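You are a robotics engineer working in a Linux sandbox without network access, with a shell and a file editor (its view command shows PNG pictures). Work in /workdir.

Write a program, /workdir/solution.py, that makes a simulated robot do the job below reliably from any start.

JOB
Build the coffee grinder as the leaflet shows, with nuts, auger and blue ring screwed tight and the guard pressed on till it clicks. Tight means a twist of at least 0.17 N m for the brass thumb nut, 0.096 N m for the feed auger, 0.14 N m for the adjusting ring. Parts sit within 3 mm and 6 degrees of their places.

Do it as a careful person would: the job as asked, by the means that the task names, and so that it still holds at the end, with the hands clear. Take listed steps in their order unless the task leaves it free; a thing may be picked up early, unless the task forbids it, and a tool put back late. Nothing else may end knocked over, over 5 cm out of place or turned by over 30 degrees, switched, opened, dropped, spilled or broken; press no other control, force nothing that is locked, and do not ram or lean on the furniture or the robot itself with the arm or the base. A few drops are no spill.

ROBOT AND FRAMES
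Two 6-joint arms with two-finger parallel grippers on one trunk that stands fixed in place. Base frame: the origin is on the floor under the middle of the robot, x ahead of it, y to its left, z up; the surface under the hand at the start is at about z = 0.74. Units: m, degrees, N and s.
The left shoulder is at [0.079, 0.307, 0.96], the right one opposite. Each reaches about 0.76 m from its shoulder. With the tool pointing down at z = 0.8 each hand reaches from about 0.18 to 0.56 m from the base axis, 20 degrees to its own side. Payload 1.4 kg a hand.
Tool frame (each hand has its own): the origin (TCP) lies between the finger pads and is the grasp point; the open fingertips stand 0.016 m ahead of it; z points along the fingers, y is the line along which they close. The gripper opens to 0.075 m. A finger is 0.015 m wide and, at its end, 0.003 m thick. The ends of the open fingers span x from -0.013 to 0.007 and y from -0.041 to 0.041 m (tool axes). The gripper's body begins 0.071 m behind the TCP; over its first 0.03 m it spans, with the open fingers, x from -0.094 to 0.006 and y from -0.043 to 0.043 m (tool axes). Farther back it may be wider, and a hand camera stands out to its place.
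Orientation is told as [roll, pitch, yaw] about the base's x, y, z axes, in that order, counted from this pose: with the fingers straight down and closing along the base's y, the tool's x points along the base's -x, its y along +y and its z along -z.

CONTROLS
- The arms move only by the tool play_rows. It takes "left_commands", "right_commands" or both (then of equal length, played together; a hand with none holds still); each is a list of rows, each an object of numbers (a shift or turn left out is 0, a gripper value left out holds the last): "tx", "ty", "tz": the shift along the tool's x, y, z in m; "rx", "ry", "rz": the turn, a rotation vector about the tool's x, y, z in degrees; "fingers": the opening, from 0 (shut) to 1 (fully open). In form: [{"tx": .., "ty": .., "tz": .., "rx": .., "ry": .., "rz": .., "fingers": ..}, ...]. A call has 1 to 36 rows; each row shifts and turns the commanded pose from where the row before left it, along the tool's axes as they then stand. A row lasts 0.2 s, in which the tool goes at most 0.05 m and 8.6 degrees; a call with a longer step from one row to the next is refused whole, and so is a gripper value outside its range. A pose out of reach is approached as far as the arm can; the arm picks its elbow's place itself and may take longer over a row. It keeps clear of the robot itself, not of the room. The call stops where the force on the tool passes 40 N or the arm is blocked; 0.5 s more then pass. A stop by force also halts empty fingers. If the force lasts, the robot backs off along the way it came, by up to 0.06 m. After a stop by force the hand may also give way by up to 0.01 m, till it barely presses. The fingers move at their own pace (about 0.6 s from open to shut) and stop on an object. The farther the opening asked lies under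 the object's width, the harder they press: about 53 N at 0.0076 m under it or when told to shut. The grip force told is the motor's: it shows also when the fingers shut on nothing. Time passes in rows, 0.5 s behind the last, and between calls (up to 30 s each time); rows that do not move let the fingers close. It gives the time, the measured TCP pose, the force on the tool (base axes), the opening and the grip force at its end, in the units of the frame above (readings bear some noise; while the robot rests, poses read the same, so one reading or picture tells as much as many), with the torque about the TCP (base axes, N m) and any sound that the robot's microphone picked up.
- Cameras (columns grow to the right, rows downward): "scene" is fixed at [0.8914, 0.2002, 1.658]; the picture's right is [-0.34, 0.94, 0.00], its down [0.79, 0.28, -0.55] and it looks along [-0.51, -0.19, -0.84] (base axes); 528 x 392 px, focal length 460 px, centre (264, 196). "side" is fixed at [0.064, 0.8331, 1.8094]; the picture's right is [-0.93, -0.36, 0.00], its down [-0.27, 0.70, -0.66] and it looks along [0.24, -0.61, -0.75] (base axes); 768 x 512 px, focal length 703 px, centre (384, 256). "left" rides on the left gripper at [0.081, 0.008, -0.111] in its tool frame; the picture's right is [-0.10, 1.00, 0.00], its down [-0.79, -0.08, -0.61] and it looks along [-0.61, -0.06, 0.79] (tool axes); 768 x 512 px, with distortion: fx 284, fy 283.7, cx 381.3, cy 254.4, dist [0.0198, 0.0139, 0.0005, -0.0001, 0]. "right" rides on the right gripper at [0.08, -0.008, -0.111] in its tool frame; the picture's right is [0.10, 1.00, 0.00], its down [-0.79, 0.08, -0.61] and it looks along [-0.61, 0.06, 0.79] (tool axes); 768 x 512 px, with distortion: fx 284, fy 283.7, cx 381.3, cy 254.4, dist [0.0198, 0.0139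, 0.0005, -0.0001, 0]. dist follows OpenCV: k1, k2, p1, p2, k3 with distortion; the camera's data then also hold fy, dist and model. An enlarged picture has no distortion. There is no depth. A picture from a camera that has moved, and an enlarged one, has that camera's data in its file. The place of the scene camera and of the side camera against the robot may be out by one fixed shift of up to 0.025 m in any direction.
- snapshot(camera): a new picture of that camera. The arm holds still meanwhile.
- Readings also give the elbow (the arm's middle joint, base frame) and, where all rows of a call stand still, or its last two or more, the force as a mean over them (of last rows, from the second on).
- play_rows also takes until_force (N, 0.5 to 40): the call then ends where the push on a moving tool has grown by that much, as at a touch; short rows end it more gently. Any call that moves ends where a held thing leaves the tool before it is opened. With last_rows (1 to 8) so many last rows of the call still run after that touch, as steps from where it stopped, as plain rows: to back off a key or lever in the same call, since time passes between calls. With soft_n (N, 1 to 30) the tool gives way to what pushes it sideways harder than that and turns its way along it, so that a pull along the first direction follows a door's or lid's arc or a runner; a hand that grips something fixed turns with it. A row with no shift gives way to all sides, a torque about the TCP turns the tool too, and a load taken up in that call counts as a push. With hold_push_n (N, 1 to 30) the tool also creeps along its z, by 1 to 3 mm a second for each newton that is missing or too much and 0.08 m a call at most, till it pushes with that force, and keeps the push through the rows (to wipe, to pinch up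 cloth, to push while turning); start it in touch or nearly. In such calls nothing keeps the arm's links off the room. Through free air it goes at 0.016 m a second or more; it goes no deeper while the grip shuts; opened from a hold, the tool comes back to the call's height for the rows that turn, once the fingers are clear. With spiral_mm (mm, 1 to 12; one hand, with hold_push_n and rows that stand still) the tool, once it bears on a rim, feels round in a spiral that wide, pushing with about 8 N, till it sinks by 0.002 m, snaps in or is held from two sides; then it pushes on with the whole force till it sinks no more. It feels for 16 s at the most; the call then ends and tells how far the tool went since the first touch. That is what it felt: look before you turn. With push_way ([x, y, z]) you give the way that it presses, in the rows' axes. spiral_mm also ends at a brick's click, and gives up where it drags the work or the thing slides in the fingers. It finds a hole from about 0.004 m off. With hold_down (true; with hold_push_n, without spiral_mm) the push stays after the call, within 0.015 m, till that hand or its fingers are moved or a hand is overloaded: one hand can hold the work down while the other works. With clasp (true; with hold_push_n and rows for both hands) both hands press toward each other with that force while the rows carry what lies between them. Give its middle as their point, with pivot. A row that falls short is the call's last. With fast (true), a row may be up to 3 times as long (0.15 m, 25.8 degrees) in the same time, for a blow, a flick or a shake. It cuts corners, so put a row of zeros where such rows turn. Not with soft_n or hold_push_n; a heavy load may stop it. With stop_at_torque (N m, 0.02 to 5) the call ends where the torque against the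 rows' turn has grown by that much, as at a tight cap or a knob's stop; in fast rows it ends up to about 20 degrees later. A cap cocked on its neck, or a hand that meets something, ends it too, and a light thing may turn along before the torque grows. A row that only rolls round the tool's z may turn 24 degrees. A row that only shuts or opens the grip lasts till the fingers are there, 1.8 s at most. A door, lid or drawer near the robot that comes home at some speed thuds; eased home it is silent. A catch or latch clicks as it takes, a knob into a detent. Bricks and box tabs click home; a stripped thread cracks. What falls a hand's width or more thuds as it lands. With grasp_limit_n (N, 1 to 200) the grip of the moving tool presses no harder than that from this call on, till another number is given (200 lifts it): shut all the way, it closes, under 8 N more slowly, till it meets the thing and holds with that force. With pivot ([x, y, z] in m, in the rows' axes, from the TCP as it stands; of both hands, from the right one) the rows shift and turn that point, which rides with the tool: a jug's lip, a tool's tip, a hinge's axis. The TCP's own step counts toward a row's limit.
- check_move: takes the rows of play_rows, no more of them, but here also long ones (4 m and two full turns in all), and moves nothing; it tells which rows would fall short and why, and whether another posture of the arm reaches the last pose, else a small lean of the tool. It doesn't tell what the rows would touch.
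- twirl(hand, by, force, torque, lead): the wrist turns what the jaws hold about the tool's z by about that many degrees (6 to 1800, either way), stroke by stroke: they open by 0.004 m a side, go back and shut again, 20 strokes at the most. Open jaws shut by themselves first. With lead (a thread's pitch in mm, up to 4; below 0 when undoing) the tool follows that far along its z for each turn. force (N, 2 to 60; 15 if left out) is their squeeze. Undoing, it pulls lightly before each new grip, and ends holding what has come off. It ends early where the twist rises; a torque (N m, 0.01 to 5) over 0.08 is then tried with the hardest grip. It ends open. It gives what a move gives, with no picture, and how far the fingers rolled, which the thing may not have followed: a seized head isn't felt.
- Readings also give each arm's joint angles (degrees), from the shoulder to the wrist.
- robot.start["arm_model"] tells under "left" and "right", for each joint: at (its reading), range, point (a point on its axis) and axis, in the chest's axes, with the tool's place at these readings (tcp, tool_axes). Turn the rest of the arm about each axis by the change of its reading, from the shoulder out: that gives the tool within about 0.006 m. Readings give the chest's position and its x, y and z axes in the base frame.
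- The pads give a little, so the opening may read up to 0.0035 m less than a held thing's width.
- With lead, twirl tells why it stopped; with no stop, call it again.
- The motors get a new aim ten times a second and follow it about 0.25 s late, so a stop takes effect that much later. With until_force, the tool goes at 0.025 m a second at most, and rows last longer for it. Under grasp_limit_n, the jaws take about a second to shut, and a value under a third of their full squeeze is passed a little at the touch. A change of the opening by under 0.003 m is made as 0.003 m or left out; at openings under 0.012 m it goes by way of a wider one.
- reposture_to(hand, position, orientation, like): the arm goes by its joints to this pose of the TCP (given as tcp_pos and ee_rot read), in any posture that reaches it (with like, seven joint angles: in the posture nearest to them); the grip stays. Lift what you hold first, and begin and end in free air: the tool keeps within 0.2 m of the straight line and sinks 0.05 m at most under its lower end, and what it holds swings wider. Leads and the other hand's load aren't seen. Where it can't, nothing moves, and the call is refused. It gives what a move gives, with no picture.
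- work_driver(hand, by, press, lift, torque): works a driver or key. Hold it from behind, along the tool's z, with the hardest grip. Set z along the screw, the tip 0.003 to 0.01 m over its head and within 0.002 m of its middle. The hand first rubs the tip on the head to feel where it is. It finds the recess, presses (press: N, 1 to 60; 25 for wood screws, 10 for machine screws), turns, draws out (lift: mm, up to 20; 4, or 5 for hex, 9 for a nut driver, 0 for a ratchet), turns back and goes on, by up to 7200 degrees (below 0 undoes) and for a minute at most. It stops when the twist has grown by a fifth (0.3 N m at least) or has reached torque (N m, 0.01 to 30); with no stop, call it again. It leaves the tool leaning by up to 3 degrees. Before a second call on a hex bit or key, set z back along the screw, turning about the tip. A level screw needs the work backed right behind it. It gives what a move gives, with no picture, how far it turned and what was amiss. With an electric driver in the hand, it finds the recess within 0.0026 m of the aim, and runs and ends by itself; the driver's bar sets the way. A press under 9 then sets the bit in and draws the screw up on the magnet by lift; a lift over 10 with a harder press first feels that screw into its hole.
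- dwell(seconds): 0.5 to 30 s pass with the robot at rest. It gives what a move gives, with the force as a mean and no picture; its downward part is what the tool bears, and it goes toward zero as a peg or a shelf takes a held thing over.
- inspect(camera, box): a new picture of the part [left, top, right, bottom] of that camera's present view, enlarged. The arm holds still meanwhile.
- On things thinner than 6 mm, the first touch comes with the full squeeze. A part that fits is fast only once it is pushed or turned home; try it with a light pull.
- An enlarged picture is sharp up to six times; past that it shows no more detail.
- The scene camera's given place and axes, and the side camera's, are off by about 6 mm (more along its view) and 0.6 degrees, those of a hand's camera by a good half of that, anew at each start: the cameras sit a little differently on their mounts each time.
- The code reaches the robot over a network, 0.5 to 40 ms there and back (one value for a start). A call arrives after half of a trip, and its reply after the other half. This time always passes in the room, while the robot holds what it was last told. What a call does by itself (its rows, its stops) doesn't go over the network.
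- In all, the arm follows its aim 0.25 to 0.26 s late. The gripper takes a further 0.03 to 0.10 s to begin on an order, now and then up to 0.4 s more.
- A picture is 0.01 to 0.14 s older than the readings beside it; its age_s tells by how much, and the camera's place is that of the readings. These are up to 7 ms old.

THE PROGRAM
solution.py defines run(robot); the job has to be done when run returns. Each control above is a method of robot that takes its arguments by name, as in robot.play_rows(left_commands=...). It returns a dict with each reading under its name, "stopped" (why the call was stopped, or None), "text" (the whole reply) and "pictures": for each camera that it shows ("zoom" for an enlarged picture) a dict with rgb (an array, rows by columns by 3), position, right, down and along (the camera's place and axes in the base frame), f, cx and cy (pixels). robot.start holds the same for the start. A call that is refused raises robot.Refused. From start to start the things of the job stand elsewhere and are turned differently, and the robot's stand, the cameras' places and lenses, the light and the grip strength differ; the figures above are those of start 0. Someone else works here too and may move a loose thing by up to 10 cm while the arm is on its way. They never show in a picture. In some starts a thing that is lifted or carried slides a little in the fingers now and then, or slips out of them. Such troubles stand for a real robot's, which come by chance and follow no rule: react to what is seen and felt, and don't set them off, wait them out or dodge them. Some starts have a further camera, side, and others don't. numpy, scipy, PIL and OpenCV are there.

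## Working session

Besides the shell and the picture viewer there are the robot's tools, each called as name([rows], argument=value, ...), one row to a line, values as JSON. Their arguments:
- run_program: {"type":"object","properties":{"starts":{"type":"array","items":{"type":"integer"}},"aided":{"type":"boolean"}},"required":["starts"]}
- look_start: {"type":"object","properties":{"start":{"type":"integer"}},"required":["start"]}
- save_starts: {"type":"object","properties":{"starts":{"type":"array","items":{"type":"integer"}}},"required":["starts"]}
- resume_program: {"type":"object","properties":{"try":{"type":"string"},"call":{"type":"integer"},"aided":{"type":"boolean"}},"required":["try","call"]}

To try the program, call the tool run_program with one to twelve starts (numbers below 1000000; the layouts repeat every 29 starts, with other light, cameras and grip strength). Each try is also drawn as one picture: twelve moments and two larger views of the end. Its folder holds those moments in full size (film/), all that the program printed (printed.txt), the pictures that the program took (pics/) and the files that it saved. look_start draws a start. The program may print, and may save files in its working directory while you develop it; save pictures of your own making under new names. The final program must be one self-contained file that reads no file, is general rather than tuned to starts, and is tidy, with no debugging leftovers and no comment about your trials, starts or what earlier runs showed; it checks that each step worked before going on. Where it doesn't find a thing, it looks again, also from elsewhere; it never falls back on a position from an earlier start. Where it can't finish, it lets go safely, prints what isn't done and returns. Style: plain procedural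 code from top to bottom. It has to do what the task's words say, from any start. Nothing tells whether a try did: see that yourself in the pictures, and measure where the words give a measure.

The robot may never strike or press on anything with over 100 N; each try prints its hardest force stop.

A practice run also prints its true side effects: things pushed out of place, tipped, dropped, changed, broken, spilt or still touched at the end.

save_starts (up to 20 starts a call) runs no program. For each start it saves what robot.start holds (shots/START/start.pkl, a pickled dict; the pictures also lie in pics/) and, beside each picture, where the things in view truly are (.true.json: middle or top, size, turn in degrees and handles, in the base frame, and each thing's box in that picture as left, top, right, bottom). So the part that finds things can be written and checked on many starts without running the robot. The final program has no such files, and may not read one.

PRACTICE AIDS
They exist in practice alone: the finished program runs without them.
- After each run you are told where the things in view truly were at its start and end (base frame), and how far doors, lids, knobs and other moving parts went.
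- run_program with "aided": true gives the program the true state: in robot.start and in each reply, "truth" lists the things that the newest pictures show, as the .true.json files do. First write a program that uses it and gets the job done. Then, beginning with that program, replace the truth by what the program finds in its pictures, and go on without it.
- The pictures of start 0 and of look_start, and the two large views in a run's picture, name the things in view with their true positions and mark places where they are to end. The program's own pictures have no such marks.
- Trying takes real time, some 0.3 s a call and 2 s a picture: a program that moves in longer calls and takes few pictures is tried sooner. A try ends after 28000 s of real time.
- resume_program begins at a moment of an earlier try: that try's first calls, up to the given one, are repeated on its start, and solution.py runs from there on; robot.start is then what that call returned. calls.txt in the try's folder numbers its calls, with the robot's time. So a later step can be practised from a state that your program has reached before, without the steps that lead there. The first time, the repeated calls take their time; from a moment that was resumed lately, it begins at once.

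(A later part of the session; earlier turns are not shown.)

```bash
cd /workdir && cat src/30_cam.py src/32_solid.py src/34_fit.py src/36_parts.py
```

```text
# ---------------------------------------------------------------- pictures

def make_view(arm, picture):
    track_joints(arm, told_camera(picture) @ inverse(arm.told_mount), arm.joints, 0.015 * DEG)
    hand = hand_pose(arm)
    return Record(arm=arm, rgb=picture["rgb"], f=picture["f"], fy=picture.get("fy", picture["f"]),
                  cx=picture["cx"], cy=picture["cy"], dist=np.array(picture.get("dist", np.zeros(5)), float),
                  joints=arm.joints - arm.play, hand=hand, pose=hand @ arm.mount, opening=arm.opening)


def camera_rays(view, pixels):
    lens = np.array([[view.f, 0, view.cx], [0, view.fy, view.cy], [0, 0, 1]])
    flat = cv2.undistortPoints(np.array(pixels, float).reshape(-1, 1, 2), lens, view.dist)[:, 0]
    return np.hstack([flat, np.ones((len(flat), 1))])


def pixels_of(view, points):
    x, y, depth = view.pose[:3, :3].T @ (np.reshape(points, (-1, 3)) - view.pose[:3, 3]).T
    depth = np.maximum(depth, 1e-3)
    x, y = x / depth, y / depth
    if view.dist.any():
        k1, k2, p1, p2 = view.dist[:4]
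        r = np.minimum(x * x + y * y, 4.0)
        gain = 1 + r * (k1 + r * k2)
        x, y = x * gain + 2 * p1 * x * y + p2 * (r + 2 * x * x), y * gain + p1 * (r + 2 * y * y) + 2 * p2 * x * y
    return np.stack([view.cx + view.f * x, view.cy + view.fy * y], -1).reshape(*np.shape(points)[:-1], 2)


def look(arm):
    return make_view(arm, job.robot.snapshot(camera=arm.name)["pictures"][arm.name])


def look_at(arm, points, border=12):
    """An enlarged picture that holds the given points."""
    pixels = pixels_of(altered(arm.lens, pose=hand_pose(arm) @ arm.mount), points)
    low, high = pixels.min(0) - border, pixels.max(0) + border
    half = np.array([1.5, 1.0]) * np.clip(np.max((high - low) / [3.0, 2.0]), 43, 255)
    middle = np.clip((low + high) / 2, half, [768, 512] - half)
    box = np.rint(np.concatenate([middle - half, middle + half])).astype(int).tolist()
    return make_view(arm, job.robot.inspect(camera=arm.name, box=box)["pictures"]["zoom"])


def hand_shadow(view, part):
    """The pixels of a picture, or of a part of it, that the view's own gripper covers."""
    finger = np.array([(6, 0, 16), (6, 2, 16), (-6, 0, 16), (-6, 2, 16), (6.5, 7, -12), (-32, 0, -12), (7, 0, -12),
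                       (7, 29, -60), (-85, 3, -55), (-85, 29, -55), (7, 3, -60)]) * MM + [0, view.opening / 2, 0]
    body = np.array([(x, y, z) for x in (-94, 9) for y in (-52, 0, 52) for z in (-52, -85)]) * MM
    mask = np.zeros(part.rgb.shape[:2], np.uint8)
    for points in (finger[:7], finger[4:], finger[:7] * [1, -1, 1], finger[4:] * [1, -1, 1], body):
        cv2.fillConvexPoly(mask, cv2.convexHull(np.int32(pixels_of(part, carried(view.hand, points)))), 1)
    return mask



# ---------------------------------------------------------------- solids and their edges (sizes in mm)

def tube(radius, bore, low, high, top=None, at=(0, 0, 0), spin=0, lying=False, edges="tbis"):
    """edges names those worth looking for: top, bottom, inner top, under side of the bore, sides."""
    axes = turn(UP * spin * DEG) @ turn([0, 90 * DEG * lying, 0])
    return Record(pose=frame(axes, turn(UP * spin * DEG) @ at * MM), shape="round", radius=radius * MM,
                  top=(top or radius) * MM, bore=bore * MM, low=low * MM, high=high * MM, edges=edges)


def block(x, y, z, spin=0, edges="tbs"):
    box = np.array([x, y, z], float) * MM
    half = (box[:, 1] - box[:, 0]) / 2
    return Record(pose=frame(turn(UP * spin * DEG)) @ frame(None, box.mean(1)), shape="box", half=half,
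                  low=-half[2], high=half[2], edges=edges)


def wire(a, b):
    a, b = np.array(a) * MM, np.array(b) * MM
    return Record(pose=frame(turn(swing(UP, b - a)), a), shape="round", radius=1e-6, top=1e-6, bore=0, low=0,
                  high=norm(b - a), edges="s")


def coil(radius, thickness, low, high, pitch):
    return Record(pose=np.eye(4), shape="coil", radius=radius * MM, half=thickness / 2 * MM, low=low * MM,
                  high=high * MM, pitch=pitch * MM)


def coil_line(solid, spacing):
    z = np.arange(solid.low, solid.high, solid.pitch * spacing / (2 * np.pi * solid.radius))
    cos, sin = np.cos(2 * np.pi * z / solid.pitch), np.sin(2 * np.pi * z / solid.pitch)
    return (np.column_stack([solid.radius * cos, solid.radius * sin, z]),
            unit(np.column_stack([-sin, cos, 0 * z + solid.pitch / (2 * np.pi * solid.radius)])))


def gripper(pose, opening):
    return Record(pose=pose, shape="gripper", opening=float(opening))


def gripper_gap(x, y, z, opening):
    back, side = TIP - z, np.abs(y) - opening / 2
    thick = 2 * MM + 0.17 * back + 0.28 * np.maximum(back - 28 * MM, 0)
    finger = np.max([-back, back - 75 * MM, -side, side - thick, x - 6.5 * MM, -0.73 * (x + 6 * MM + 0.93 * back)], 0)
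    body = np.max([z + 55 * MM, x - 7 * MM, -94 * MM - x, np.abs(y) - 48 * MM], 0)
    camera = np.sqrt((x - 87 * MM) ** 2 + y * y + (z + 120 * MM) ** 2) - 32 * MM
    return np.minimum(np.minimum(finger, body), camera)


def gripper_corners(opening):
    side = opening / MM / 2
    half = [(6.5, side + 2, 15.5), (-6, side + 2, 15.5), (-32, side + 7, -12), (-71, side + 27, -55),
            (7, side + 27, -55), (-94, 48, -55), (-94, 48, -100), (100, 22, -95), (118, 15, -115), (72, 22, -90)]
    return np.concatenate([half, np.array(half) * [1, -1, 1]]) * MM


def placed(solids, pose):
    return [altered(solid, pose=pose @ solid.pose) for solid in solids]


def clearance(solids, points):
    """About how far the points lie outside the solids."""
    rows = np.ones((4, np.size(points) // 3), np.float32)
    rows[:3] = np.reshape(points, (-1, 3)).T
    gap = np.full(rows.shape[1], np.inf, np.float32)
    for solid in solids:
        x, y, z = np.float32(inverse(solid.pose)[:3]) @ rows
        if solid.shape == "gripper":
            gap = np.minimum(gap, gripper_gap(x, y, z, solid.opening))
            continue
        if solid.shape == "coil":
            wound = z - wrap(z - np.arctan2(y, x) * (solid.pitch / 2 / np.pi), solid.pitch)
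            gap = np.minimum(gap, np.hypot(np.hypot(x, y) - solid.radius, z - wound.clip(solid.low, solid.high)) - solid.half)
            continue
        if solid.shape == "round":
            out, radius = np.sqrt(x * x + y * y), solid.radius
            if solid.top != radius:
                radius = radius + (solid.top - radius) * np.clip((z - solid.low) / (solid.high - solid.low), 0, 1)
            beside = np.maximum(out - radius, solid.bore - out) if solid.bore else out - radius
        else:
            beside = np.maximum(np.abs(x) - float(solid.half[0]), np.abs(y) - float(solid.half[1]))
        gap = np.minimum(gap, np.maximum(beside, np.maximum(float(solid.low) - z, z - float(solid.high))))
    return gap.reshape(np.shape(points)[:-1])


def stretch(a, b, spacing):
    a, b = np.array(a, float), np.array(b, float)
    count = max(1, round(norm(b - a) / spacing))
    return np.stack([a + (np.arange(count)[:, None] + 0.5) / count * (b - a), np.tile(unit(b - a), (count, 1))], 1)


def circle(radius, height, spacing):
    angles = np.linspace(0, 2 * np.pi, max(8, round(2 * np.pi * radius / spacing)), endpoint=False)
    cos, sin, zero = np.cos(angles), np.sin(angles), 0 * angles
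    return np.array([[radius * cos, radius * sin, zero + height], [-sin, cos, zero]]).transpose(2, 0, 1)


def solid_edges(solid, eye, spacing):
    found = []
    if solid.shape == "coil":
        points, ways = coil_line(solid, spacing)
        aside = unit(cross(ways, eye - points)) * solid.half
        found = [np.stack([points + side * aside, ways], 1) for side in (-1, 1)]
    elif solid.shape == "round":
        for key, radius, height in (("t", solid.top, solid.high), ("b", solid.radius, solid.low),
                                    ("i", solid.bore, solid.high), ("u", solid.bore, solid.low)):
            if key in solid.edges and radius:
                found.append(circle(radius, height, spacing))
        seen = solid.radius + (solid.top - solid.radius) * (eye[2] - solid.low) / (solid.high - solid.low)
        if "s" in solid.edges and abs(seen) < np.hypot(eye[0], eye[1]):
            for side in (-1, 1):
                way = level(heading(eye) + side * np.arccos(seen / np.hypot(eye[0], eye[1])))
                found.append(stretch(way * solid.radius + UP * solid.low, way * solid.top + UP * solid.high, spacing))
    else:
        corners = np.array([[1, 1, 1], [-1, 1, 1], [-1, -1, 1], [1, -1, 1]]) * solid.half
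        for a, b in zip(corners, np.roll(corners, 1, 0)):
            under = [1, 1, -1]
            for key, ends in (("t", (a, b)), ("b", (a * under, b * under)), ("s", (a, a * under))):
                if key in solid.edges:
                    found.append(stretch(*ends, spacing))
    return np.concatenate(found + [np.zeros((0, 2, 3))])


def skin(solid):
    """Points all over a solid's walls and top."""
    rings, step = [], 3.5 * MM
    if solid.shape == "coil":
        points = coil_line(solid, step)[0]
        return points + unit(points * [1, 1, 0]) * solid.half
    for share in np.linspace(0, 1, 2 + int((solid.high - solid.low) / (9 * MM))):
        z = solid.low + share * (solid.high - solid.low)
        if solid.shape == "round":
            radii = [solid.radius + share * (solid.top - solid.radius), solid.bore]
            if share == 1:
                radii += list(np.arange(solid.bore + step, solid.top - step / 2, step))
            rings += [circle(radius, z, step) for radius in radii if radius]
        else:
            corners = np.array([[1, 1, 0], [-1, 1, 0], [-1, -1, 0], [1, -1, 0]]) * solid.half + UP * z
            rings += [stretch(a, b, step) for a, b in zip(corners, np.roll(corners, 1, 0))]
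            if share == 1:
                rings += [stretch((-solid.half[0], y, z), (solid.half[0], y, z), step)
                          for y in np.arange(step - solid.half[1], solid.half[1] - step / 2, step)]
    return np.concatenate(rings)[:, 0]


def outline(solids, eye, spacing, cover=()):
    """Points and directions of the edges that can be seen from eye."""
    found = []
    for solid in solids:
        edges = solid_edges(solid, (eye - solid.pose[:3, 3]) @ solid.pose[:3, :3], spacing) @ solid.pose[:3, :3].T
        edges[:, 0] += solid.pose[:3, 3]
        found.append(edges)
    edges = np.concatenate(found)
    reach = 0.2 if cover else min(0.1, norm(np.ptp(edges[:, 0], axis=0)))
    steps = np.cumsum(0.6 + 12 * np.linspace(0, 1, 44) ** 2) * MM
    sight = eye - edges[:, :1]
    rays = edges[:, :1] + unit(sight) * np.minimum(steps[steps < reach], np.sqrt(dot(sight, sight)) - 0.05)[..., None]
    edges = edges[clearance([*solids, *cover], rays).min(1) > -0.2 * MM]
    return edges[:, 0], edges[:, 1]


# ---------------------------------------------------------------- fitting solids to pictures

def slopes_of(rgb):
    """The products xx, xy and yy of the colours' slopes."""
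    tone = cv2.GaussianBlur(cv2.log(np.maximum(rgb, 0) + np.float32(25)), (0, 0), 0.8)
    gx, gy = cv2.Sobel(tone, -1, 1, 0, scale=0.125), cv2.Sobel(tone, -1, 0, 1, scale=0.125)
    return cv2.merge([cv2.transform(product, np.ones((1, 3))) for product in (gx * gx, gx * gy, gy * gy)])


def patch(view, centre, radius, grain):
    """The part of a picture round centre, at grain metres a pixel, with the slopes of its colours."""
    local = (centre - view.pose[:3, 3]) @ view.pose[:3, :3]
    if local[2] < 0.45 * norm(local):
        return None
    scale, middle = norm(local) / view.f / grain, pixels_of(view, centre)
    half = view.f * radius * norm(local) / local[2] ** 2 + 10 / scale
    low, high = np.int32(np.maximum(middle - half, 0)), np.int32(np.minimum(middle + half, view.rgb.shape[1::-1]))
    if np.any((high - low) * scale < 16):
        return None
    rgb = cv2.resize(view.rgb[low[1]:high[1], low[0]:high[0]], None, fx=scale, fy=scale,
                     interpolation=cv2.INTER_AREA if scale < 1 else cv2.INTER_CUBIC)
    part = Record(pose=view.pose, dist=view.dist, f=view.f * scale, fy=view.fy * scale, rgb=rgb, slopes=slopes_of(rgb),
                  cx=(view.cx - low[0] + 0.5) * scale - 0.5, cy=(view.cy - low[1] + 0.5) * scale - 0.5)
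    free = 1 - hand_shadow(view, part) if view.opening is not None else np.ones(rgb.shape[:2], np.uint8)
    part.free = cv2.erode(free, np.ones((5, 5), np.uint8), borderValue=0)
    return part


def sample(image, pixels):
    return cv2.remap(image, pixels.astype(np.float32), None, cv2.INTER_LINEAR)


def edge_strength(slopes, nx, ny):
    xx, xy, yy = cv2.split(slopes)
    across = np.abs(xx * (nx * nx) + xy * (2 * nx * ny) + yy * (ny * ny))
    return np.maximum(np.sqrt(across) - 0.6 * np.sqrt(np.abs(xx + yy - across)), 0)


def projected_edges(part, points, ways):
    pixels = pixels_of(part, points)
    normals = unit(pixels_of(part, points + ways * 0.1 * MM) - pixels)[:, ::-1] * [1, -1]
    return pixels, normals


def nearest_edges(part, pixels, normals, window):
    """For each pixel: how far along its normal the likeliest edge lies, and how clear that is."""
    steps = np.arange(-np.ceil(2 * window) - 1, np.ceil(2 * window) + 2)
    line = pixels[:, None] + steps[:, None] * normals[:, None]
    strength = edge_strength(sample(part.slopes, line), *np.float32(normals.T[:, :, None]))
    before, here, after = strength[:, :-2], strength[:, 1:-1], strength[:, 2:]
    offset = steps[1:-1] + 0.5 * (after - before) / np.maximum(2 * here - before - after, 1e-6)
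    clear = (here > before) * (here >= after) * here ** 2 / (here ** 2 + 0.02 ** 2)
    best = np.arange(len(line)), np.argmax(clear * here ** 0.25 * np.exp(-0.5 * (offset / window) ** 2), 1)
    return np.where(clear[best] > 0, offset[best], 0), clear[best]


def fit_level(solids, pose, parts, grain, spread, cover=(), slack=0.35 * MM, windows=(3, 2.2, 1.6, 1.2, 1)):
    """Moves the solids onto the edges in the patches. Each patch may be off by a small shift of its own."""
    start, size = pose, 6 + 2 * len(parts)
    cover = placed(cover, inverse(pose))
    lines = [outline(solids, carried(inverse(pose), part.pose[:3, 3]), 4 * grain, cover) for part in parts]
    shifts = np.array([part.shift for part in parts])
    prior = np.concatenate([spread, np.full(size - 6, slack)]) ** -2.0
    for window in windows:
        state = np.concatenate([-pose_error(start, pose), shifts.ravel()])
        normal, pull, scores = np.diag(prior), -prior * state, []
        for k, (part, (points, ways)) in enumerate(zip(parts, lines)):
            levers = points @ pose[:3, :3].T
            points = levers + pose[:3, 3] + part.pose[:3, :2] @ shifts[k]
            pixels, normals = projected_edges(part, points, ways @ pose[:3, :3].T)
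            seen = sample(part.free, pixels[None])[0] > 0 if len(pixels) else []
            if not np.any(seen):
                continue
            offset, clear = nearest_edges(part, pixels[seen], normals[seen], window)
            local = (points[seen] - part.pose[:3, 3]) @ part.pose[:3, :3]
            slope = np.column_stack([normals[seen], -(normals[seen] * local[:, :2]).sum(1) / local[:, 2]])
            slope *= part.f / local[:, 2:]
            way = slope @ part.pose[:3, :3].T
            rows = np.zeros((len(way), size))
            rows[:, :3], rows[:, 3:6], rows[:, 6 + 2 * k:8 + 2 * k] = way, cross(levers[seen], way), slope[:, :2]
            weight = clear / (1 + (offset / window) ** 2) ** 2 / (2 * window) ** 2
            normal += rows.T * weight @ rows
            pull += rows.T @ (weight * offset)
            scores.append(clear * np.exp(-0.5 * offset ** 2))
        step = np.linalg.solve(normal, pull)
        pose, shifts = shifted(turned(pose, step[3:6], pose[:3, 3]), step[:3]), shifts + step[6:].reshape(-1, 2)
    counts = np.array([len(score) for score in scores] + [0])
    means = np.array([score.sum() / (len(score) + 3) for score in scores] + [0])
    weights = counts ** 0.3 + 1e-9
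    return Record(pose=pose, score=np.average(np.sqrt(means), weights=weights) ** 2, count=counts.sum(), shifts=shifts)


def fit(solids, pose, views, radius, grains, spread, cover=(), slack=0.35 * MM, shifts=()):
    shifts = dict(shifts)
    found = Record(pose=pose, score=0.0, count=0, shifts=shifts)
    for grain in grains:
        parts = {k: patch(view, found.pose[:3, 3], radius, grain * MM) for k, view in enumerate(views)}
        parts = {k: part for k, part in parts.items() if part}
        for k, part in parts.items():
            part.shift = shifts.get(k, np.zeros(2))
        if parts:
            found = fit_level(solids, found.pose, list(parts.values()), grain * MM, spread, cover, slack)
            shifts = found.shifts = dict(zip(parts, found.shifts))
    return found

# ---------------------------------------------------------------- the grinder (sizes in mm, z up from each part's foot)

POSTS = (90, 210, 330)
STUDS = (0, 180)


def kind(name, colour, solids, seats=(), grips=(), entry=0, folds=0, tilts=(), squeeze=20):
    """seats: (radius, angle, height) on the base; grips: (x, y, z, width); entry: how far it slides to its seat;
    folds: in how many turns it fits, 0 for any; tilts: how it may lie; colour: see colour_of."""
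    hull = np.concatenate([carried(solid.pose, skin(solid)) for solid in solids])
    height = hull[:, 2].max()
    return Record(name=name, solids=solids, hull=hull, height=height, radius=np.hypot(*hull[:, :2].T).max(),
                  middle=UP * height / 2, entry=entry * MM, folds=folds, grips=np.array(grips) * MM, tilts=tilts,
                  colour=np.array(colour), outlines={},
                  spins=np.arange(5 if solids[-1].shape == "coil" else 1) * 72 * DEG, squeeze=squeeze,
                  seats=[frame(None, (level(angle * DEG) * radius + UP * z) * MM) for radius, angle, z in seats])


TRAY = kind("board", (0, 0.35, -0.45), [block((-145, 145), (-135, 135), (0, 8), edges="t")], folds=2)

BASE = kind("grinder base", (0, 0, 0), [
    block((-95, 95), (-70, 70), (0, 12)), tube(36, 33, 12, 28, edges="tis"), tube(33, 0, 12, 16, edges=""),
    tube(9, 0, 16, 17, edges="t"), tube(4, 0, 17, 76.8, edges="s"), tube(4, 0, 76.8, 78, top=2.9, edges="t"),
    tube(15, 0, 13.5, 72, at=(0, 52, 27), lying=True, edges="bs"),
    tube(11, 0, -28.5, 13.5, at=(0, 52, 27), lying=True, edges="bs"),
    *[solid for spin in STUDS for solid in (
        tube(8, 0, 12, 28, at=(68, 0, 0), spin=spin, edges="tbs"), block((35, 61), (-2, 2), (12, 26), spin, "t"),
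        tube(3, 0, 28, 42.3, at=(68, 0, 0), spin=spin, edges="s"),
        tube(3, 0, 42.3, 43.3, top=2, at=(68, 0, 0), spin=spin, edges="t"))]], grips=[(0, 0, 55, 8)], folds=1)

GEAR = kind("drive gear", (0.2, 0.06, 0.06), [tube(30, 0, 0, 10), tube(10, 4.6, 10, 19, edges="tis")],
            [(0, 0, 17)], [(0, 0, 16, 20)], 61, tilts=[13])

CHAMBER = kind("grinding chamber", (-1.47, 0.14, 0.03), [
    tube(36, 10, 0, 3.8), tube(29.8, 27.3, 3.8, 25.5, edges="tis"), tube(27.3, 16.5, 3.8, 10.5, edges="i"),
    block((-11, 11), (-54, -28), (9, 21)),
    *[solid for spin in STUDS for solid in (
        block((35, 59), (-8, 8), (0, 3.8), spin, "tb"), tube(11, 3.75, 0, 3.8, at=(68, 0, 0), spin=spin))],
    *[solid for spin in POSTS for solid in (
        block((28, 45), (-7, 7), (21, 25.4), spin), tube(2.5, 0, 25.4, 47.6, at=(38, 0, 0), spin=spin, edges="s"),
        tube(2.5, 0, 47.6, 48.7, top=1.5, at=(38, 0, 0), spin=spin, edges="t"))]],
    [(0, 0, 28)], [(0, 0, 22, 59.6), (0, -44, 17, 22), *[(*level(spin * DEG)[:2] * 38, 37, 5) for spin in POSTS]], 15.3, 1, squeeze=35)

NUT = kind("brass thumb nut", (-0.55, 0.34, -0.7), [tube(12.2, 3.3, 4, 15), tube(7.3, 3.3, 0, 4, edges="bsu")],
           [(68, spin, 31.8) for spin in STUDS], [(0, 0, 10, 24.4)], 11.5, tilts=[20, 48, 90, 180])

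WASHER = kind("felt washer", (0.02, 0.15, -0.15), [tube(15, 4.8, 0, 5)], [(0, 0, 36)], [(0, 0, 3, 30)], 42)

PADDLE = kind("paddle wheel", (-0.32, -0.53, -0.39), [tube(25, 0, 0, 2.6), tube(9, 4.7, 2.6, 8, edges="i")],
              [(0, 0, 41)], [(0, 0, 2, 50)], 37)

CONE = kind("cone burr", (-0.4, 0.1, -0.03), [tube(16.3, 0, 0, 5.6, edges="bs"), tube(16.9, 4.5, 5.6, 17.6, top=10, edges="tbis")],
            [(0, 0, 49)], [(0, 0, 5, 34)], 29, tilts=[20])

AUGER = kind("feed auger", (0.05, 0.08, 0.01), [
    tube(7.7, 4.2, 0, 10, edges="bsu"), tube(7.7, 0, 10, 19.8, edges="s"), tube(7.7, 0, 19.8, 22.1, top=5.6, edges="tbs"),
    coil(7.9, 2.9, 2, 18.5, 5)], [(0, 0, 66.7)], [(0, 0, 13, 18.5)], 11.3, tilts=[90])

SPRING = kind("short spring", (-0.37, 0.16, -0.05), [tube(5, 3.3, 0, 14)], [(38, spin, 53.4) for spin in POSTS], [(0, 0, 8, 10)], 23.3, tilts=[90])

CARRIER = kind("burr carrier", (-0.9, 0.15, 0.01), [
    tube(26, 22, 0, 18), tube(25, 22, 18, 22.4, edges="ti"), tube(22, 18.7, 0, 3, edges="iu"),
    *[solid for spin in POSTS for solid in (
        block((25, 33), (-5, 5), (13.5, 18), spin, "tb"),
        tube(7.5, 3.05, 13.5, 18, at=(38, 0, 0), spin=spin, edges="tbisu"))]],
    [(0, 0, 53.9)], [(0, 0, 17, 52)], 9.3, 3)

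BURR = kind("ring burr", (-0.47, 0.24, -0.14), [tube(21.4, 18.5, 0, 24)], [(0, 0, 56.9)], [(0, 0, 18, 42.8)], 19.4)

RING = kind("adjusting ring", (-0.94, -0.31, 0.62), [tube(29.4, 25, 0, 16), tube(25, 18, 9.3, 11, edges="i")],
            [(0, 0, 71.6)], [(0, 0, 10, 58.8)], 4.7)

GASKET = kind("hopper gasket", (-0.97, 1.0, -0.25), [tube(24.5, 17.8, 0, 10)], [(0, 0, 82.6)], [(0, 0, 8.5, 49)], 5, squeeze=4)

GUARD = kind("finger guard", (-1.45, 0.18, 0), [tube(29, 19.5, 0, 7.5), tube(8, 0, 4, 19.5, edges="ts"),
                              tube(8, 0, 19.5, 23.5, top=4.5, edges="t")], [(0, 0, 88)], [(0, 0, 16, 16)], 5)

for part, tight, pitch, stroke_grip in ((NUT, 0.17, 1, 8), (AUGER, 0.096, 1.25, 10), (RING, 0.14, 1.5, 6)):
    part.tight, part.pitch, part.stroke_grip = tight, pitch * MM, stroke_grip

LEAFLET = [GEAR, CHAMBER, NUT, WASHER, PADDLE, CONE, AUGER, SPRING, CARRIER, BURR, RING, GASKET, GUARD]
```

```bash
cd /workdir && cat src/40_calib.py src/42_find.py
```

```text
# ---------------------------------------------------------------- finding the arms' true geometry

def finger_outline(opening):
    ends = np.array([[(6, 2.93, 14), (6, 6.81, -8)], [(6, 8.71, -15), (6, 17.08, -35)],
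                     [(-8, 0, 13.5), (-32, 1, -12)], [(4, 0.2, 16), (-4, 0.2, 16)],
                     [(5.2, 0.2, 15.6), (5.2, 1.6, 15.6)]]) + [0, opening / MM / 2, -0.5]
    return [wire(*pair * [1, side, 1]) for pair in ends for side in (-1, 1)]


def seat_camera(arm, views):
    """The fingers alone stay sharp in the mean of the pictures; they tell where the camera sits."""
    mean = np.mean([view.rgb for view in views], 0, dtype=np.float32)
    view = altered(arm.lens, rgb=mean, pose=arm.told_mount, opening=None)
    spread = (6 * MM,) * 3 + (0.02 * DEG,) * 3
    found = fit(finger_outline(0.075), np.eye(4), [view], 0.09, (3, 1.5, 0.8, 0.5, 0.4), spread)
    arm.seat = shifted(arm.told_mount, -found.pose[:3, 3] - arm.told_mount[:3, :2] @ found.shifts[0])
    arm.mount = arm.seat
    for view in views:
        view.pose = view.hand @ arm.mount


def features(view):
    grey = cv2.createCLAHE(1.5, (4, 3)).apply(cv2.cvtColor(view.rgb, cv2.COLOR_RGB2GRAY))
    finder = cv2.SIFT_create(1300, contrastThreshold=0.025, enable_precise_upscale=True)
    keys, traits = finder.detectAndCompute(grey, 1 - cv2.dilate(hand_shadow(view, view), np.ones((25, 25), np.uint8)))
    return unit(camera_rays(view, [key.pt for key in keys])), np.sqrt(traits / traits.sum(1, keepdims=True))


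def matched_rays(views):
    """For pairs of pictures, the rays (in camera axes) of the details that both show."""
    found = [features(view) for view in views]
    pairs = []
    for i, (rays_i, traits_i) in enumerate(found):
        for j, (rays_j, traits_j) in enumerate(found[:i]):
            alike = traits_i @ traits_j.T
            best, rows = alike.argmax(1), np.arange(len(alike))
            first = alike[rows, best]
            mutual = alike.argmax(0)[best] == rows
            alike[rows, best] = 0
            good = mutual & (1 - first < 0.6 * (1 - alike.max(1)))
            if good.sum() >= 8:
                pairs.append((i, j, rays_i[good], rays_j[best[good]]))
    return pairs


def calibrate(views, pairs, marks=()):
    """Finds the joints' zero errors, the cameras' tilts and the arms' stands that make the pictures agree.
    A mark is a point of known height and the rays on which it was seen."""
    stand = [0.5 * MM, 0.5 * MM, 6 * MM, 0.7 * DEG, 0.9 * DEG, 0] if marks else [0] * 6
    own, first = [2 * DEG, DEG, DEG, 4 * DEG, 4 * DEG, 4 * DEG, 0.3 * DEG, 0.3 * DEG, 0.3 * DEG, *stand], 30 + 6 * len(views)
    spread = np.array(own * 2 + [0.04 * DEG] * 6 * len(views) + [20 * MM, 20 * MM, 0.4 * MM] * len(marks)) + 1e-7
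    state = np.zeros(len(spread))
    state[:6], state[15:21] = [arm.offset for arm in job.arms]
    bent = [view.joints + sag(view.arm, view.joints) for view in views]
    for slack in (30, 30, 20, 12, 8, 5, 3, 2, 1.5, 1, 0.7, 0.7, 0.5, 0.5, 0.5)[5 if marks else 0:]:
        slopes, columns = [], []
        for arm, values in zip(job.arms, state[:30].reshape(2, 15)):
            arm.offset, arm.mount = values[:6], frame(turn(values[6:9])) @ arm.seat
            arm.stand = shifted(turned(np.eye(4), values[12:], arm.square[0]), values[9:12])
        for k, view in enumerate(views):
            arm, own = view.arm, np.arange(6) + 30 + 6 * k
            view.hand, points, axes = chain(arm, bent[k] + arm.offset + state[own])
            view.pose = view.hand @ arm.mount
            eye = view.pose[:3, 3]
            slopes.append(np.hstack([jacobian(eye, points, axes), jacobian(eye, view.hand[:3, 3], view.hand[:3, :3].T),
                                     np.eye(6, 3), jacobian(eye, arm.square[0], np.eye(3)), jacobian(eye, points, axes)]))
            columns.append(np.concatenate([np.arange(15) + 15 * (arm is job.arms[1]), own]))
        terms, agree = [], 0
        for i, j, rays_i, rays_j in pairs:
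            a, b = rays_i @ views[i].pose[:3, :3].T, rays_j @ views[j].pose[:3, :3].T
            gap = views[j].pose[:3, 3] - views[i].pose[:3, 3]
            across, side_a, side_b = cross(a, b), cross(b, gap), cross(gap, a)
            scale = views[i].f / slack / np.sqrt(dot(side_a, side_a) + dot(side_b, side_b))
            error = across @ gap * scale
            ahead = (dot(side_a, across) < 0) & (dot(side_b, across) > 0)
            slope = np.hstack([np.hstack([-across, cross(a, side_a)]) @ slopes[i],
                               np.hstack([across, cross(b, side_b)]) @ slopes[j]]) * scale[:, None]
            terms.append((np.concatenate([columns[i], columns[j]]), slope, error,
                          ahead / (1 + error ** 2) ** 2 * min(1.0, 60 / len(error))))
            agree += np.sum(ahead & (np.abs(error) < 2))
        for k, (point, sightings) in enumerate(marks):
            own = np.arange(3) + first + 3 * k
            for i, ray in sightings:
                ray = views[i].pose[:3, :3] @ ray
                across = turn(swing(UP, -ray))[:, :2].T / (0.4 * MM * slack)
                lever = point + state[own] - views[i].pose[:3, 3]
                slope = np.hstack([across, np.hstack([-across, cross(across, lever)]) @ slopes[i]])
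                error = across @ lever
                terms.append((np.concatenate([own, columns[i]]), slope, error, 1 / (1 + error ** 2 / 9)))
        normal, pull = np.diag(spread ** -2.0), -state / spread ** 2
        for used, slope, error, weight in terms:
            np.add.at(normal, (used[:, None], used), slope.T * weight @ slope)
            np.add.at(pull, used, -slope.T @ (weight * error))
        state = state + np.linalg.solve(normal, pull)
    return agree


# ---------------------------------------------------------------- finding things

def thing(kind, pose):
    return Record(kind=kind, pose=pose, seat=None, refused=[])


def parts_of(kind):
    return [item for item in job.things if item.kind is kind]


def centre_of(item):
    return carried(item.pose, item.kind.middle)


def extent(kind):
    return np.hypot(kind.radius, kind.height / 2)


def ground_height(points):
    """The height of table and boards under points, with the boards' edges smoothed."""
    flat = np.asarray(points) * [1, 1, 0] + UP * (TABLE + BOARD) / 2
    inside = [np.min(TRAY.solids[0].half[:2] - np.abs(carried(inverse(board.pose), flat)[..., :2]), -1)
              for board in job.boards]
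    return TABLE + (BOARD - TABLE) * np.clip(0.5 + np.max(inside + [flat[..., 0] * 0 - 1], 0) / (12 * MM), 0, 1)


def open_pixels(view):
    if not hasattr(view, "open"):
        view.open = 1 - cv2.dilate(hand_shadow(view, view), np.ones((7, 7), np.uint8))
    return view.open


def steepest(views, points, count, values):
    """For each point, what values(view) holds at it in the views that look down on it best."""
    costs, found = [], []
    for view in views:
        pixels, way = pixels_of(view, points), points - view.pose[:3, 3]
        seen = (sample(open_pixels(view), pixels) > 0) & (way @ view.pose[:3, 2] > 0)
        costs.append(np.where(seen, dot(way, way) / np.abs(way[..., 2]), np.inf).astype(np.float32))
        found.append(sample(values(view), pixels) * seen[..., None])
    return np.take_along_axis(np.array(found), np.argsort(costs, 0)[:count, ..., None], 0)


def views_on(views, point, radius, count):
    """The views that show the surroundings of a point best."""
    ring = point + np.array([level(angle) for angle in np.arange(8) * np.pi / 4] + [UP * 0]) * radius
    costs = []
    for view in views:
        way = point - view.pose[:3, 3]
        seen = np.mean(sample(open_pixels(view), pixels_of(view, ring)[None]) > 0) * (way @ view.pose[:3, 2] > 0)
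        costs.append(dot(way, way) / abs(way[2]) / max(seen, 1e-3) ** 2)
    return [views[k] for k in np.argsort(costs)[:count] if costs[k] < 2]


def grid(low, high, step, height):
    x, y = np.meshgrid(np.arange(low[0], high[0], step), np.arange(low[1], high[1], step), indexing="ij")
    return np.dstack([x, y, x * 0 + height])


def tint(rgb):
    """Brightness, and red and blue against green, as logarithms."""
    return cv2.transform(cv2.log(rgb + np.float32(12)), np.array([[0, 1, 0], [1, -1, 0], [0, -1, 1.0]]))


def map_ground(views):
    """Learns each camera's colour of the table, and finds the table's outline and the two boards."""
    cells = grid((0.14, -0.62), (0.84, 0.72), 4 * MM, BOARD)
    for arm in job.arms:
        colours = tint(steepest([view for view in views if view.arm is arm], cells, 1, lambda view: view.rgb)[0])
        colours = colours[(colours[..., 0] > 4.3) & (np.abs(cells[..., 1] - arm.side * 0.2) < 0.3)]
        arm.table = np.median(colours[colours[:, 1] < np.percentile(colours[:, 1], 10) + 0.12], 0)
    colours = steepest(views, cells, 1, lambda view: tint(view.rgb) - view.arm.table)[0]
    green = np.float32((np.abs(colours[..., 1]) < 0.1) & (np.abs(colours[..., 2]) < 0.15) & (colours[..., 0] > -1))
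    wood = np.float32((colours[..., 1] > 0.12) & (colours[..., 2] < -0.12))
    shape, scores = grid((-0.2, -0.2), (0.2, 0.2), 4 * MM, 0) + [2 * MM, 2 * MM, 0], []
    yaws = np.arange(-30, 31, 2) * DEG
    for yaw in yaws:
        out = np.max(np.abs(shape @ turn(UP * yaw))[..., :2] - TRAY.solids[0].half[:2], -1)
        inner, outer = np.float32((out < 0) & (out > -0.04)), np.float32((out > 0) & (out < 0.025))
        scores.append(cv2.filter2D(wood, -1, inner / inner.sum()) + cv2.filter2D(green, -1, outer / outer.sum()))
    scores, job.boards = np.array(scores), []
    for _ in range(2):
        k, i, j = np.unravel_index(scores.argmax(), scores.shape)
        scores[:, :, np.abs(cells[0, :, 1] - cells[i, j, 1]) < 0.3] = 0
        pose = frame(turn(UP * yaws[k]), [*cells[i, j, :2], TABLE])
        found = fit(TRAY.solids, pose, views_on(views, pose[:3, 3], 0.12, 6), 0.22, (3, 1.5), LYING_FLAT)
        job.boards.append(thing(TRAY, found.pose))
    job.cells = cells
    job.table = cv2.morphologyEx(np.uint8(green + (ground_height(cells) > TABLE) > 0), cv2.MORPH_OPEN, np.ones((4, 4)))


def looks(view):
    """For each pixel: its tint against the table's, and how much more than plain ground or a straight edge it shows."""
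    xx, xy, yy = cv2.split(cv2.GaussianBlur(slopes_of(view.rgb), (0, 0), 4))
    corners = np.sqrt(np.maximum((xx + yy) / 2 - cv2.magnitude((xx - yy) / 2, xy), 0))
    return np.dstack([tint(view.rgb) - view.arm.table, corners])


def chart(views, low, high):
    """What the pictures agree on, over the ground between two corners."""
    cells = grid(low, high, 3 * MM, 0)
    cells[..., 2] = ground_height(cells)
    values = np.median(steepest(views, cells + UP * 7 * MM, 3, looks), 0)
    return Record(cells=cells, colour=values[..., :3], busy=np.minimum(values[..., 3], 0.04), views=views)


def colour_gap(kind, colour):
    return (((colour - kind.colour) / [0.4, 0.13, 0.17]) ** 2).sum(-1)


def likely_spots(kind, ground, allowed, count):
    blur = np.clip(0.6 * kind.radius, 4 * MM, 25 * MM) / (3 * MM)
    alike = np.float32(np.exp(-0.5 * colour_gap(kind, ground.colour)) * allowed)
    likely = cv2.GaussianBlur(alike, (0, 0), blur) * cv2.GaussianBlur(np.float32(ground.busy * allowed), (0, 0), blur) ** 2
    peaks = (likely == cv2.dilate(likely, np.ones((7, 7)))) & (likely > 0.01 * likely.max())
    return ground.cells[peaks][np.argsort(-likely[peaks])[:count]]


def resting_turns(kind):
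    steps = {0: 1, 1: 40, 3: 12}[kind.folds]
    turns = [turn(UP * k * 2 * np.pi / steps / max(kind.folds, 1)) for k in range(steps)]
    for tilt in kind.tilts:
        steps = int(16 * np.sin(tilt * DEG) ** 0.7) or 1
        turns += [turn(level(k * 2 * np.pi / steps) * tilt * DEG) for k in range(steps)]
    return turns


def rough_outline(kind, eye, spacing):
    """The outline as from about that direction, kept for further use."""
    rise = round(angle_between(eye, UP) / (8 * DEG))
    side = round(heading(eye) / (30 * DEG)) % 12 if kind.folds else 0
    if (rise, side, spacing) not in kind.outlines:
        eye_at = kind.middle + turn(UP * side * 30 * DEG) @ turn([0, rise * 8 * DEG, 0]) @ UP * 0.28
        kind.outlines[rise, side, spacing] = np.array(outline(kind.solids, eye_at, spacing))
    return kind.outlines[rise, side, spacing] @ turn(UP * (0 if kind.folds else -heading(eye)))


def edge_patches(views, centre, radius, grain):
    """Patches that tell, for eight directions, how surely such an edge runs near each pixel."""
    parts = [part for part in (patch(view, centre, radius, grain) for view in views) if part]
    for part in parts:
        maps = []
        for angle in np.arange(8) * np.pi / 8:
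            strength = edge_strength(part.slopes, np.float32(np.cos(angle)), np.float32(np.sin(angle)))
            clear = cv2.dilate(strength ** 2 / (strength ** 2 + 0.03 ** 2), np.ones((2, 2)))
            clear = cv2.GaussianBlur(clear, (0, 0), 0.8) - 0.5 * cv2.GaussianBlur(clear, (0, 0), 5)
            maps.append(np.where(part.free > 0, clear, np.float32(0.05)))
        part.maps, part.grain = np.array(maps), grain
    return parts


def agreement(part, points, ways, moves):
    """How well edges lie on those of a patch, for each of some shifts in pixels."""
    pixels, normals = projected_edges(part, points, ways)
    bins = np.int32(np.rint(np.arctan2(normals[:, 1], normals[:, 0]) / (np.pi / 8))) % 8
    strides = [1, part.free.shape[1]]
    spots = np.int32(np.rint(pixels)) @ strides + bins * part.free.size
    return part.maps.take(spots[:, None] + moves @ strides, mode="clip").mean(0)


def scan(kind, parts, centre, radius):
    """Slides the kind's outline over the ground round centre. Gives (score, pose) for each way that it may lie."""
    if not parts:
        return []
    places = grid(centre - radius, centre + radius + 1e-6, 1.5 * parts[0].grain, 0).reshape(-1, 3)
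    places[:, 2] = ground_height(places)
    places = np.concatenate([places + UP * rise * MM for rise in ((0, 7) if kind in (WASHER, PADDLE, CONE) else (0,))])
    moves = [np.int32(np.rint(pixels_of(part, places + kind.middle) - pixels_of(part, centre + kind.middle)))
             for part in parts]
    found = []
    for rotation in resting_turns(kind):
        origin = -(kind.hull @ rotation[2]).min() * UP - (rotation @ kind.middle) * [1, 1, 0]
        pose, total = frame(rotation, centre + origin), 0
        for part, move in zip(parts, moves):
            eye = carried(inverse(pose), part.pose[:3, 3]) - kind.middle
            points, ways = rough_outline(kind, eye, max(2 * MM, round(kind.radius / 6, 3)))
            total = total + agreement(part, carried(pose, points), ways @ rotation.T, move)
        found.append((total.max() / len(parts), frame(rotation, places[total.argmax()] + origin)))
    return sorted(found, key=lambda pair: -pair[0])


def slid(solids, pose, view, centre, radius, reach, cover=()):
    """The pose shifted across the line of sight to where a picture bears it out best."""
    grain = reach / 12
    for part in edge_patches([view], centre, radius + reach, grain):
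        points, ways = outline(solids, carried(inverse(pose), view.pose[:3, 3]), 4 * grain, placed(cover, inverse(pose)))
        points, ways = carried(pose, points), ways @ pose[:3, :3].T
        seen = sample(part.free, pixels_of(part, points)[None])[0] > 0 if len(points) else []
        if np.any(seen):
            moves = np.mgrid[-12:13, -12:13].reshape(2, -1).T
            move = moves[np.argmax(agreement(part, points[seen], ways[seen], moves) - 2e-4 * dot(moves, moves))]
            depth = (centre - view.pose[:3, 3]) @ view.pose[:3, 2]
            return shifted(pose, view.pose[:3, :2] @ move * depth / part.f)
    return pose


def colour_of(kind, pose, views):
    """A part's brightness, redness and blueness against those of the table."""
    inside = (kind.hull[::3] + kind.hull[::3][::-1] * 0.1) / 1.1
    inside = carried(pose, inside[clearance(kind.solids, inside) < 0])
    colours = []
    for view in views:
        pixels = pixels_of(view, inside)[None]
        colours.append((tint(sample(view.rgb, pixels)) - view.arm.table)[sample(open_pixels(view), pixels) > 0])
    return np.median(np.concatenate(colours + [np.zeros((1, 3))]), 0)


def rating(kind, found, views):
    """How well a fit's edges and colour bear the kind out."""
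    return found.score - min(0.025 * colour_gap(kind, colour_of(kind, found.pose, views)), 0.3)


def best_fit(kind, poses, views, grains, spread, cover=(), slack=0.35 * MM):
    """Fits from each of the poses, a coil also turned, and refines the best at the finest grain."""
    radius = extent(kind) + kind.height / 2
    starts = [pose @ frame(turn(UP * spin)) for pose in poses for spin in kind.spins]
    if len(starts) == 1:
        return fit(kind.solids, starts[0], views, radius, grains, spread, cover, slack)
    best = max((fit(kind.solids, pose, views, radius, grains[:-1], spread, cover, slack) for pose in starts),
               key=lambda guess: guess.score)
    return fit(kind.solids, best.pose, views, radius, grains[-2:], spread, cover, slack, best.shifts)


def refit(kind, pose, views, grains):
    return best_fit(kind, [pose], views, grains, LYING_ANYHOW if kind.tilts else LYING_FLAT)


def guesses(kind, views, spots, count):
    """Fits of the kind near the spots, the best first."""
    reach, scans = min(0.7 * kind.radius, 20 * MM) + 6 * MM, []
    grain = np.clip(kind.radius / 25, 1.2 * MM, 2.4 * MM)
    for spot in spots:
        near = views_on(views, spot, kind.radius, 4)
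        for score, pose in scan(kind, edge_patches(near, spot, reach + extent(kind), grain), spot, reach)[:1]:
            scans.append((rating(kind, Record(score=score, pose=pose), near), pose, near))
    found = []
    for _, pose, near in sorted(scans, key=lambda entry: -entry[0])[:count]:
        found.append(refit(kind, pose, near, (grain / MM, grain / MM / 1.5)))
        found[-1].rating = rating(kind, found[-1], near)
    return sorted(found, key=lambda guess: -guess.rating)


def covered(item, points, margin):
    """Whether the ground at the points lies under a thing or close to it."""
    if item.kind.folds:
        solids = placed(item.kind.solids, item.pose)
        gaps = [clearance(solids, points + UP * rise * MM) for rise in (2, 15, 23)]
        return (np.min(gaps, 0) < margin) | (flat_length(points - item.pose[:3, 3]) < 25 * MM)
    return flat_length(points - centre_of(item)) < item.kind.radius + margin


def beside_boards(points):
    return np.min([np.max(np.abs(carried(inverse(board.pose), points)[..., :2]) - TRAY.solids[0].half[:2], -1)
                   for board in job.boards], 0)


def find_base(views):
    middle, scans = np.mean([board.pose[:3, 3] for board in job.boards], 0), []
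    for ahead in (-0.03, 0.05, 0.13):
        spot = middle + [ahead, 0, 0]
        scans += scan(BASE, edge_patches(views_on(views, spot, 0.06, 4), spot, 0.17, 3 * MM), spot, 0.045)[:3]
    found = [refit(BASE, pose, views_on(views, pose[:3, 3], 0.06, 4), (3, 2))
             for _, pose in sorted(scans, key=lambda pair: -pair[0])[:4]]
    return max(found, key=lambda guess: guess.score)


def find_parts(views, kinds):
    """Looks for parts on and round the boards."""
    ground = chart(views, (0.2, -0.56), (0.8, 0.66))
    off = np.abs(ground.cells - np.mean([board.pose[:3, 3] for board in job.boards], 0))
    allowed = (beside_boards(ground.cells) < 0.05) | ((off[..., 0] < 0.19) & (off[..., 1] < 0.2))
    for item in job.things:
        allowed &= ~covered(item, ground.cells, 4 * MM)
    for kind in kinds:
        spots = likely_spots(kind, ground, allowed, int(np.clip(0.15 / kind.radius, 3, 16)))
        wanted = len(kind.seats)
        for guess in guesses(kind, views, spots, wanted + 2):
            item = thing(kind, guess.pose)
            if wanted and not any(covered(other, centre_of(item) * [1, 1, 0] + UP * BOARD, 2 * MM) for other in job.things):
                job.things.append(item)
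                item.rating = guess.rating
                allowed &= ~covered(item, ground.cells, 4 * MM)
                wanted -= 1


def landmarks(item, views):
    """The middle of a thing that lies flat, put at its true height, and the rays on which the pictures show it."""
    kind, radius = item.kind, extent(item.kind) + item.kind.height / 2
    near = [view for view in views_on(views, centre_of(item), kind.radius / 2, 9) if norm(view.pose[:3, 3] - centre_of(item)) < 0.42]
    found = fit(kind.solids, item.pose, near, radius, (1.2, 0.8), LYING_FLAT, slack=0.8 * MM)
    point, sightings = carried(found.pose, kind.middle), []
    for k, shift in found.shifts.items():
        view = near[k]
        part = patch(view, found.pose[:3, 3], radius, 0.7 * MM)
        part.shift = shift
        own = fit_level(kind.solids, found.pose, [part], 0.7 * MM, [1e-6] * 6, slack=2 * MM, windows=(1.5, 1, 1))
        if own.score > 0.4 and own.count > 30:
            ray = (point - view.pose[:3, 3]) @ view.pose[:3, :3] + [*own.shifts[0], 0]
            sightings.append(([other is view for other in views].index(True), unit(ray)))
    foot = TABLE if kind is BASE else ground_height(point) + (7 * MM if kind in (WASHER, PADDLE) else 0)
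    return [(np.array([*point[:2], foot + kind.height / 2]), sightings)] if len(sightings) > 2 else []


def recalibrate(views, pairs):
    """Takes the things found so far as landmarks, and finds them again with the better geometry."""
    marks = [mark for item in job.things if slant(item.pose) < 4 * DEG
             and (item is job.base or beside_boards(centre_of(item)) < 0) for mark in landmarks(item, views)]
    items = job.boards + job.things
    nearest = [views_on(views, centre_of(item), item.kind.radius / 2, 5) for item in items]
    before = [[inverse(view.pose) @ item.pose for view in near] for item, near in zip(items, nearest)]
    calibrate(views, pairs, marks)
    for item, near, poses in zip(items, nearest, before):
        place = np.mean([(view.pose @ pose)[:3, 3] for view, pose in zip(near, poses)], 0)
        if slant(item.pose) < 4 * DEG:
            place[2] = TABLE if item.kind in (BASE, TRAY) else ground_height(place) + 7 * MM * (item.kind in (WASHER, PADDLE))
            item.pose = frame(turn(UP * heading(item.pose[:, 0])), place)
        item.pose = refit(item.kind, frame(item.pose[:3, :3], place), near, (2.5, 1.5, 1)).pose
```

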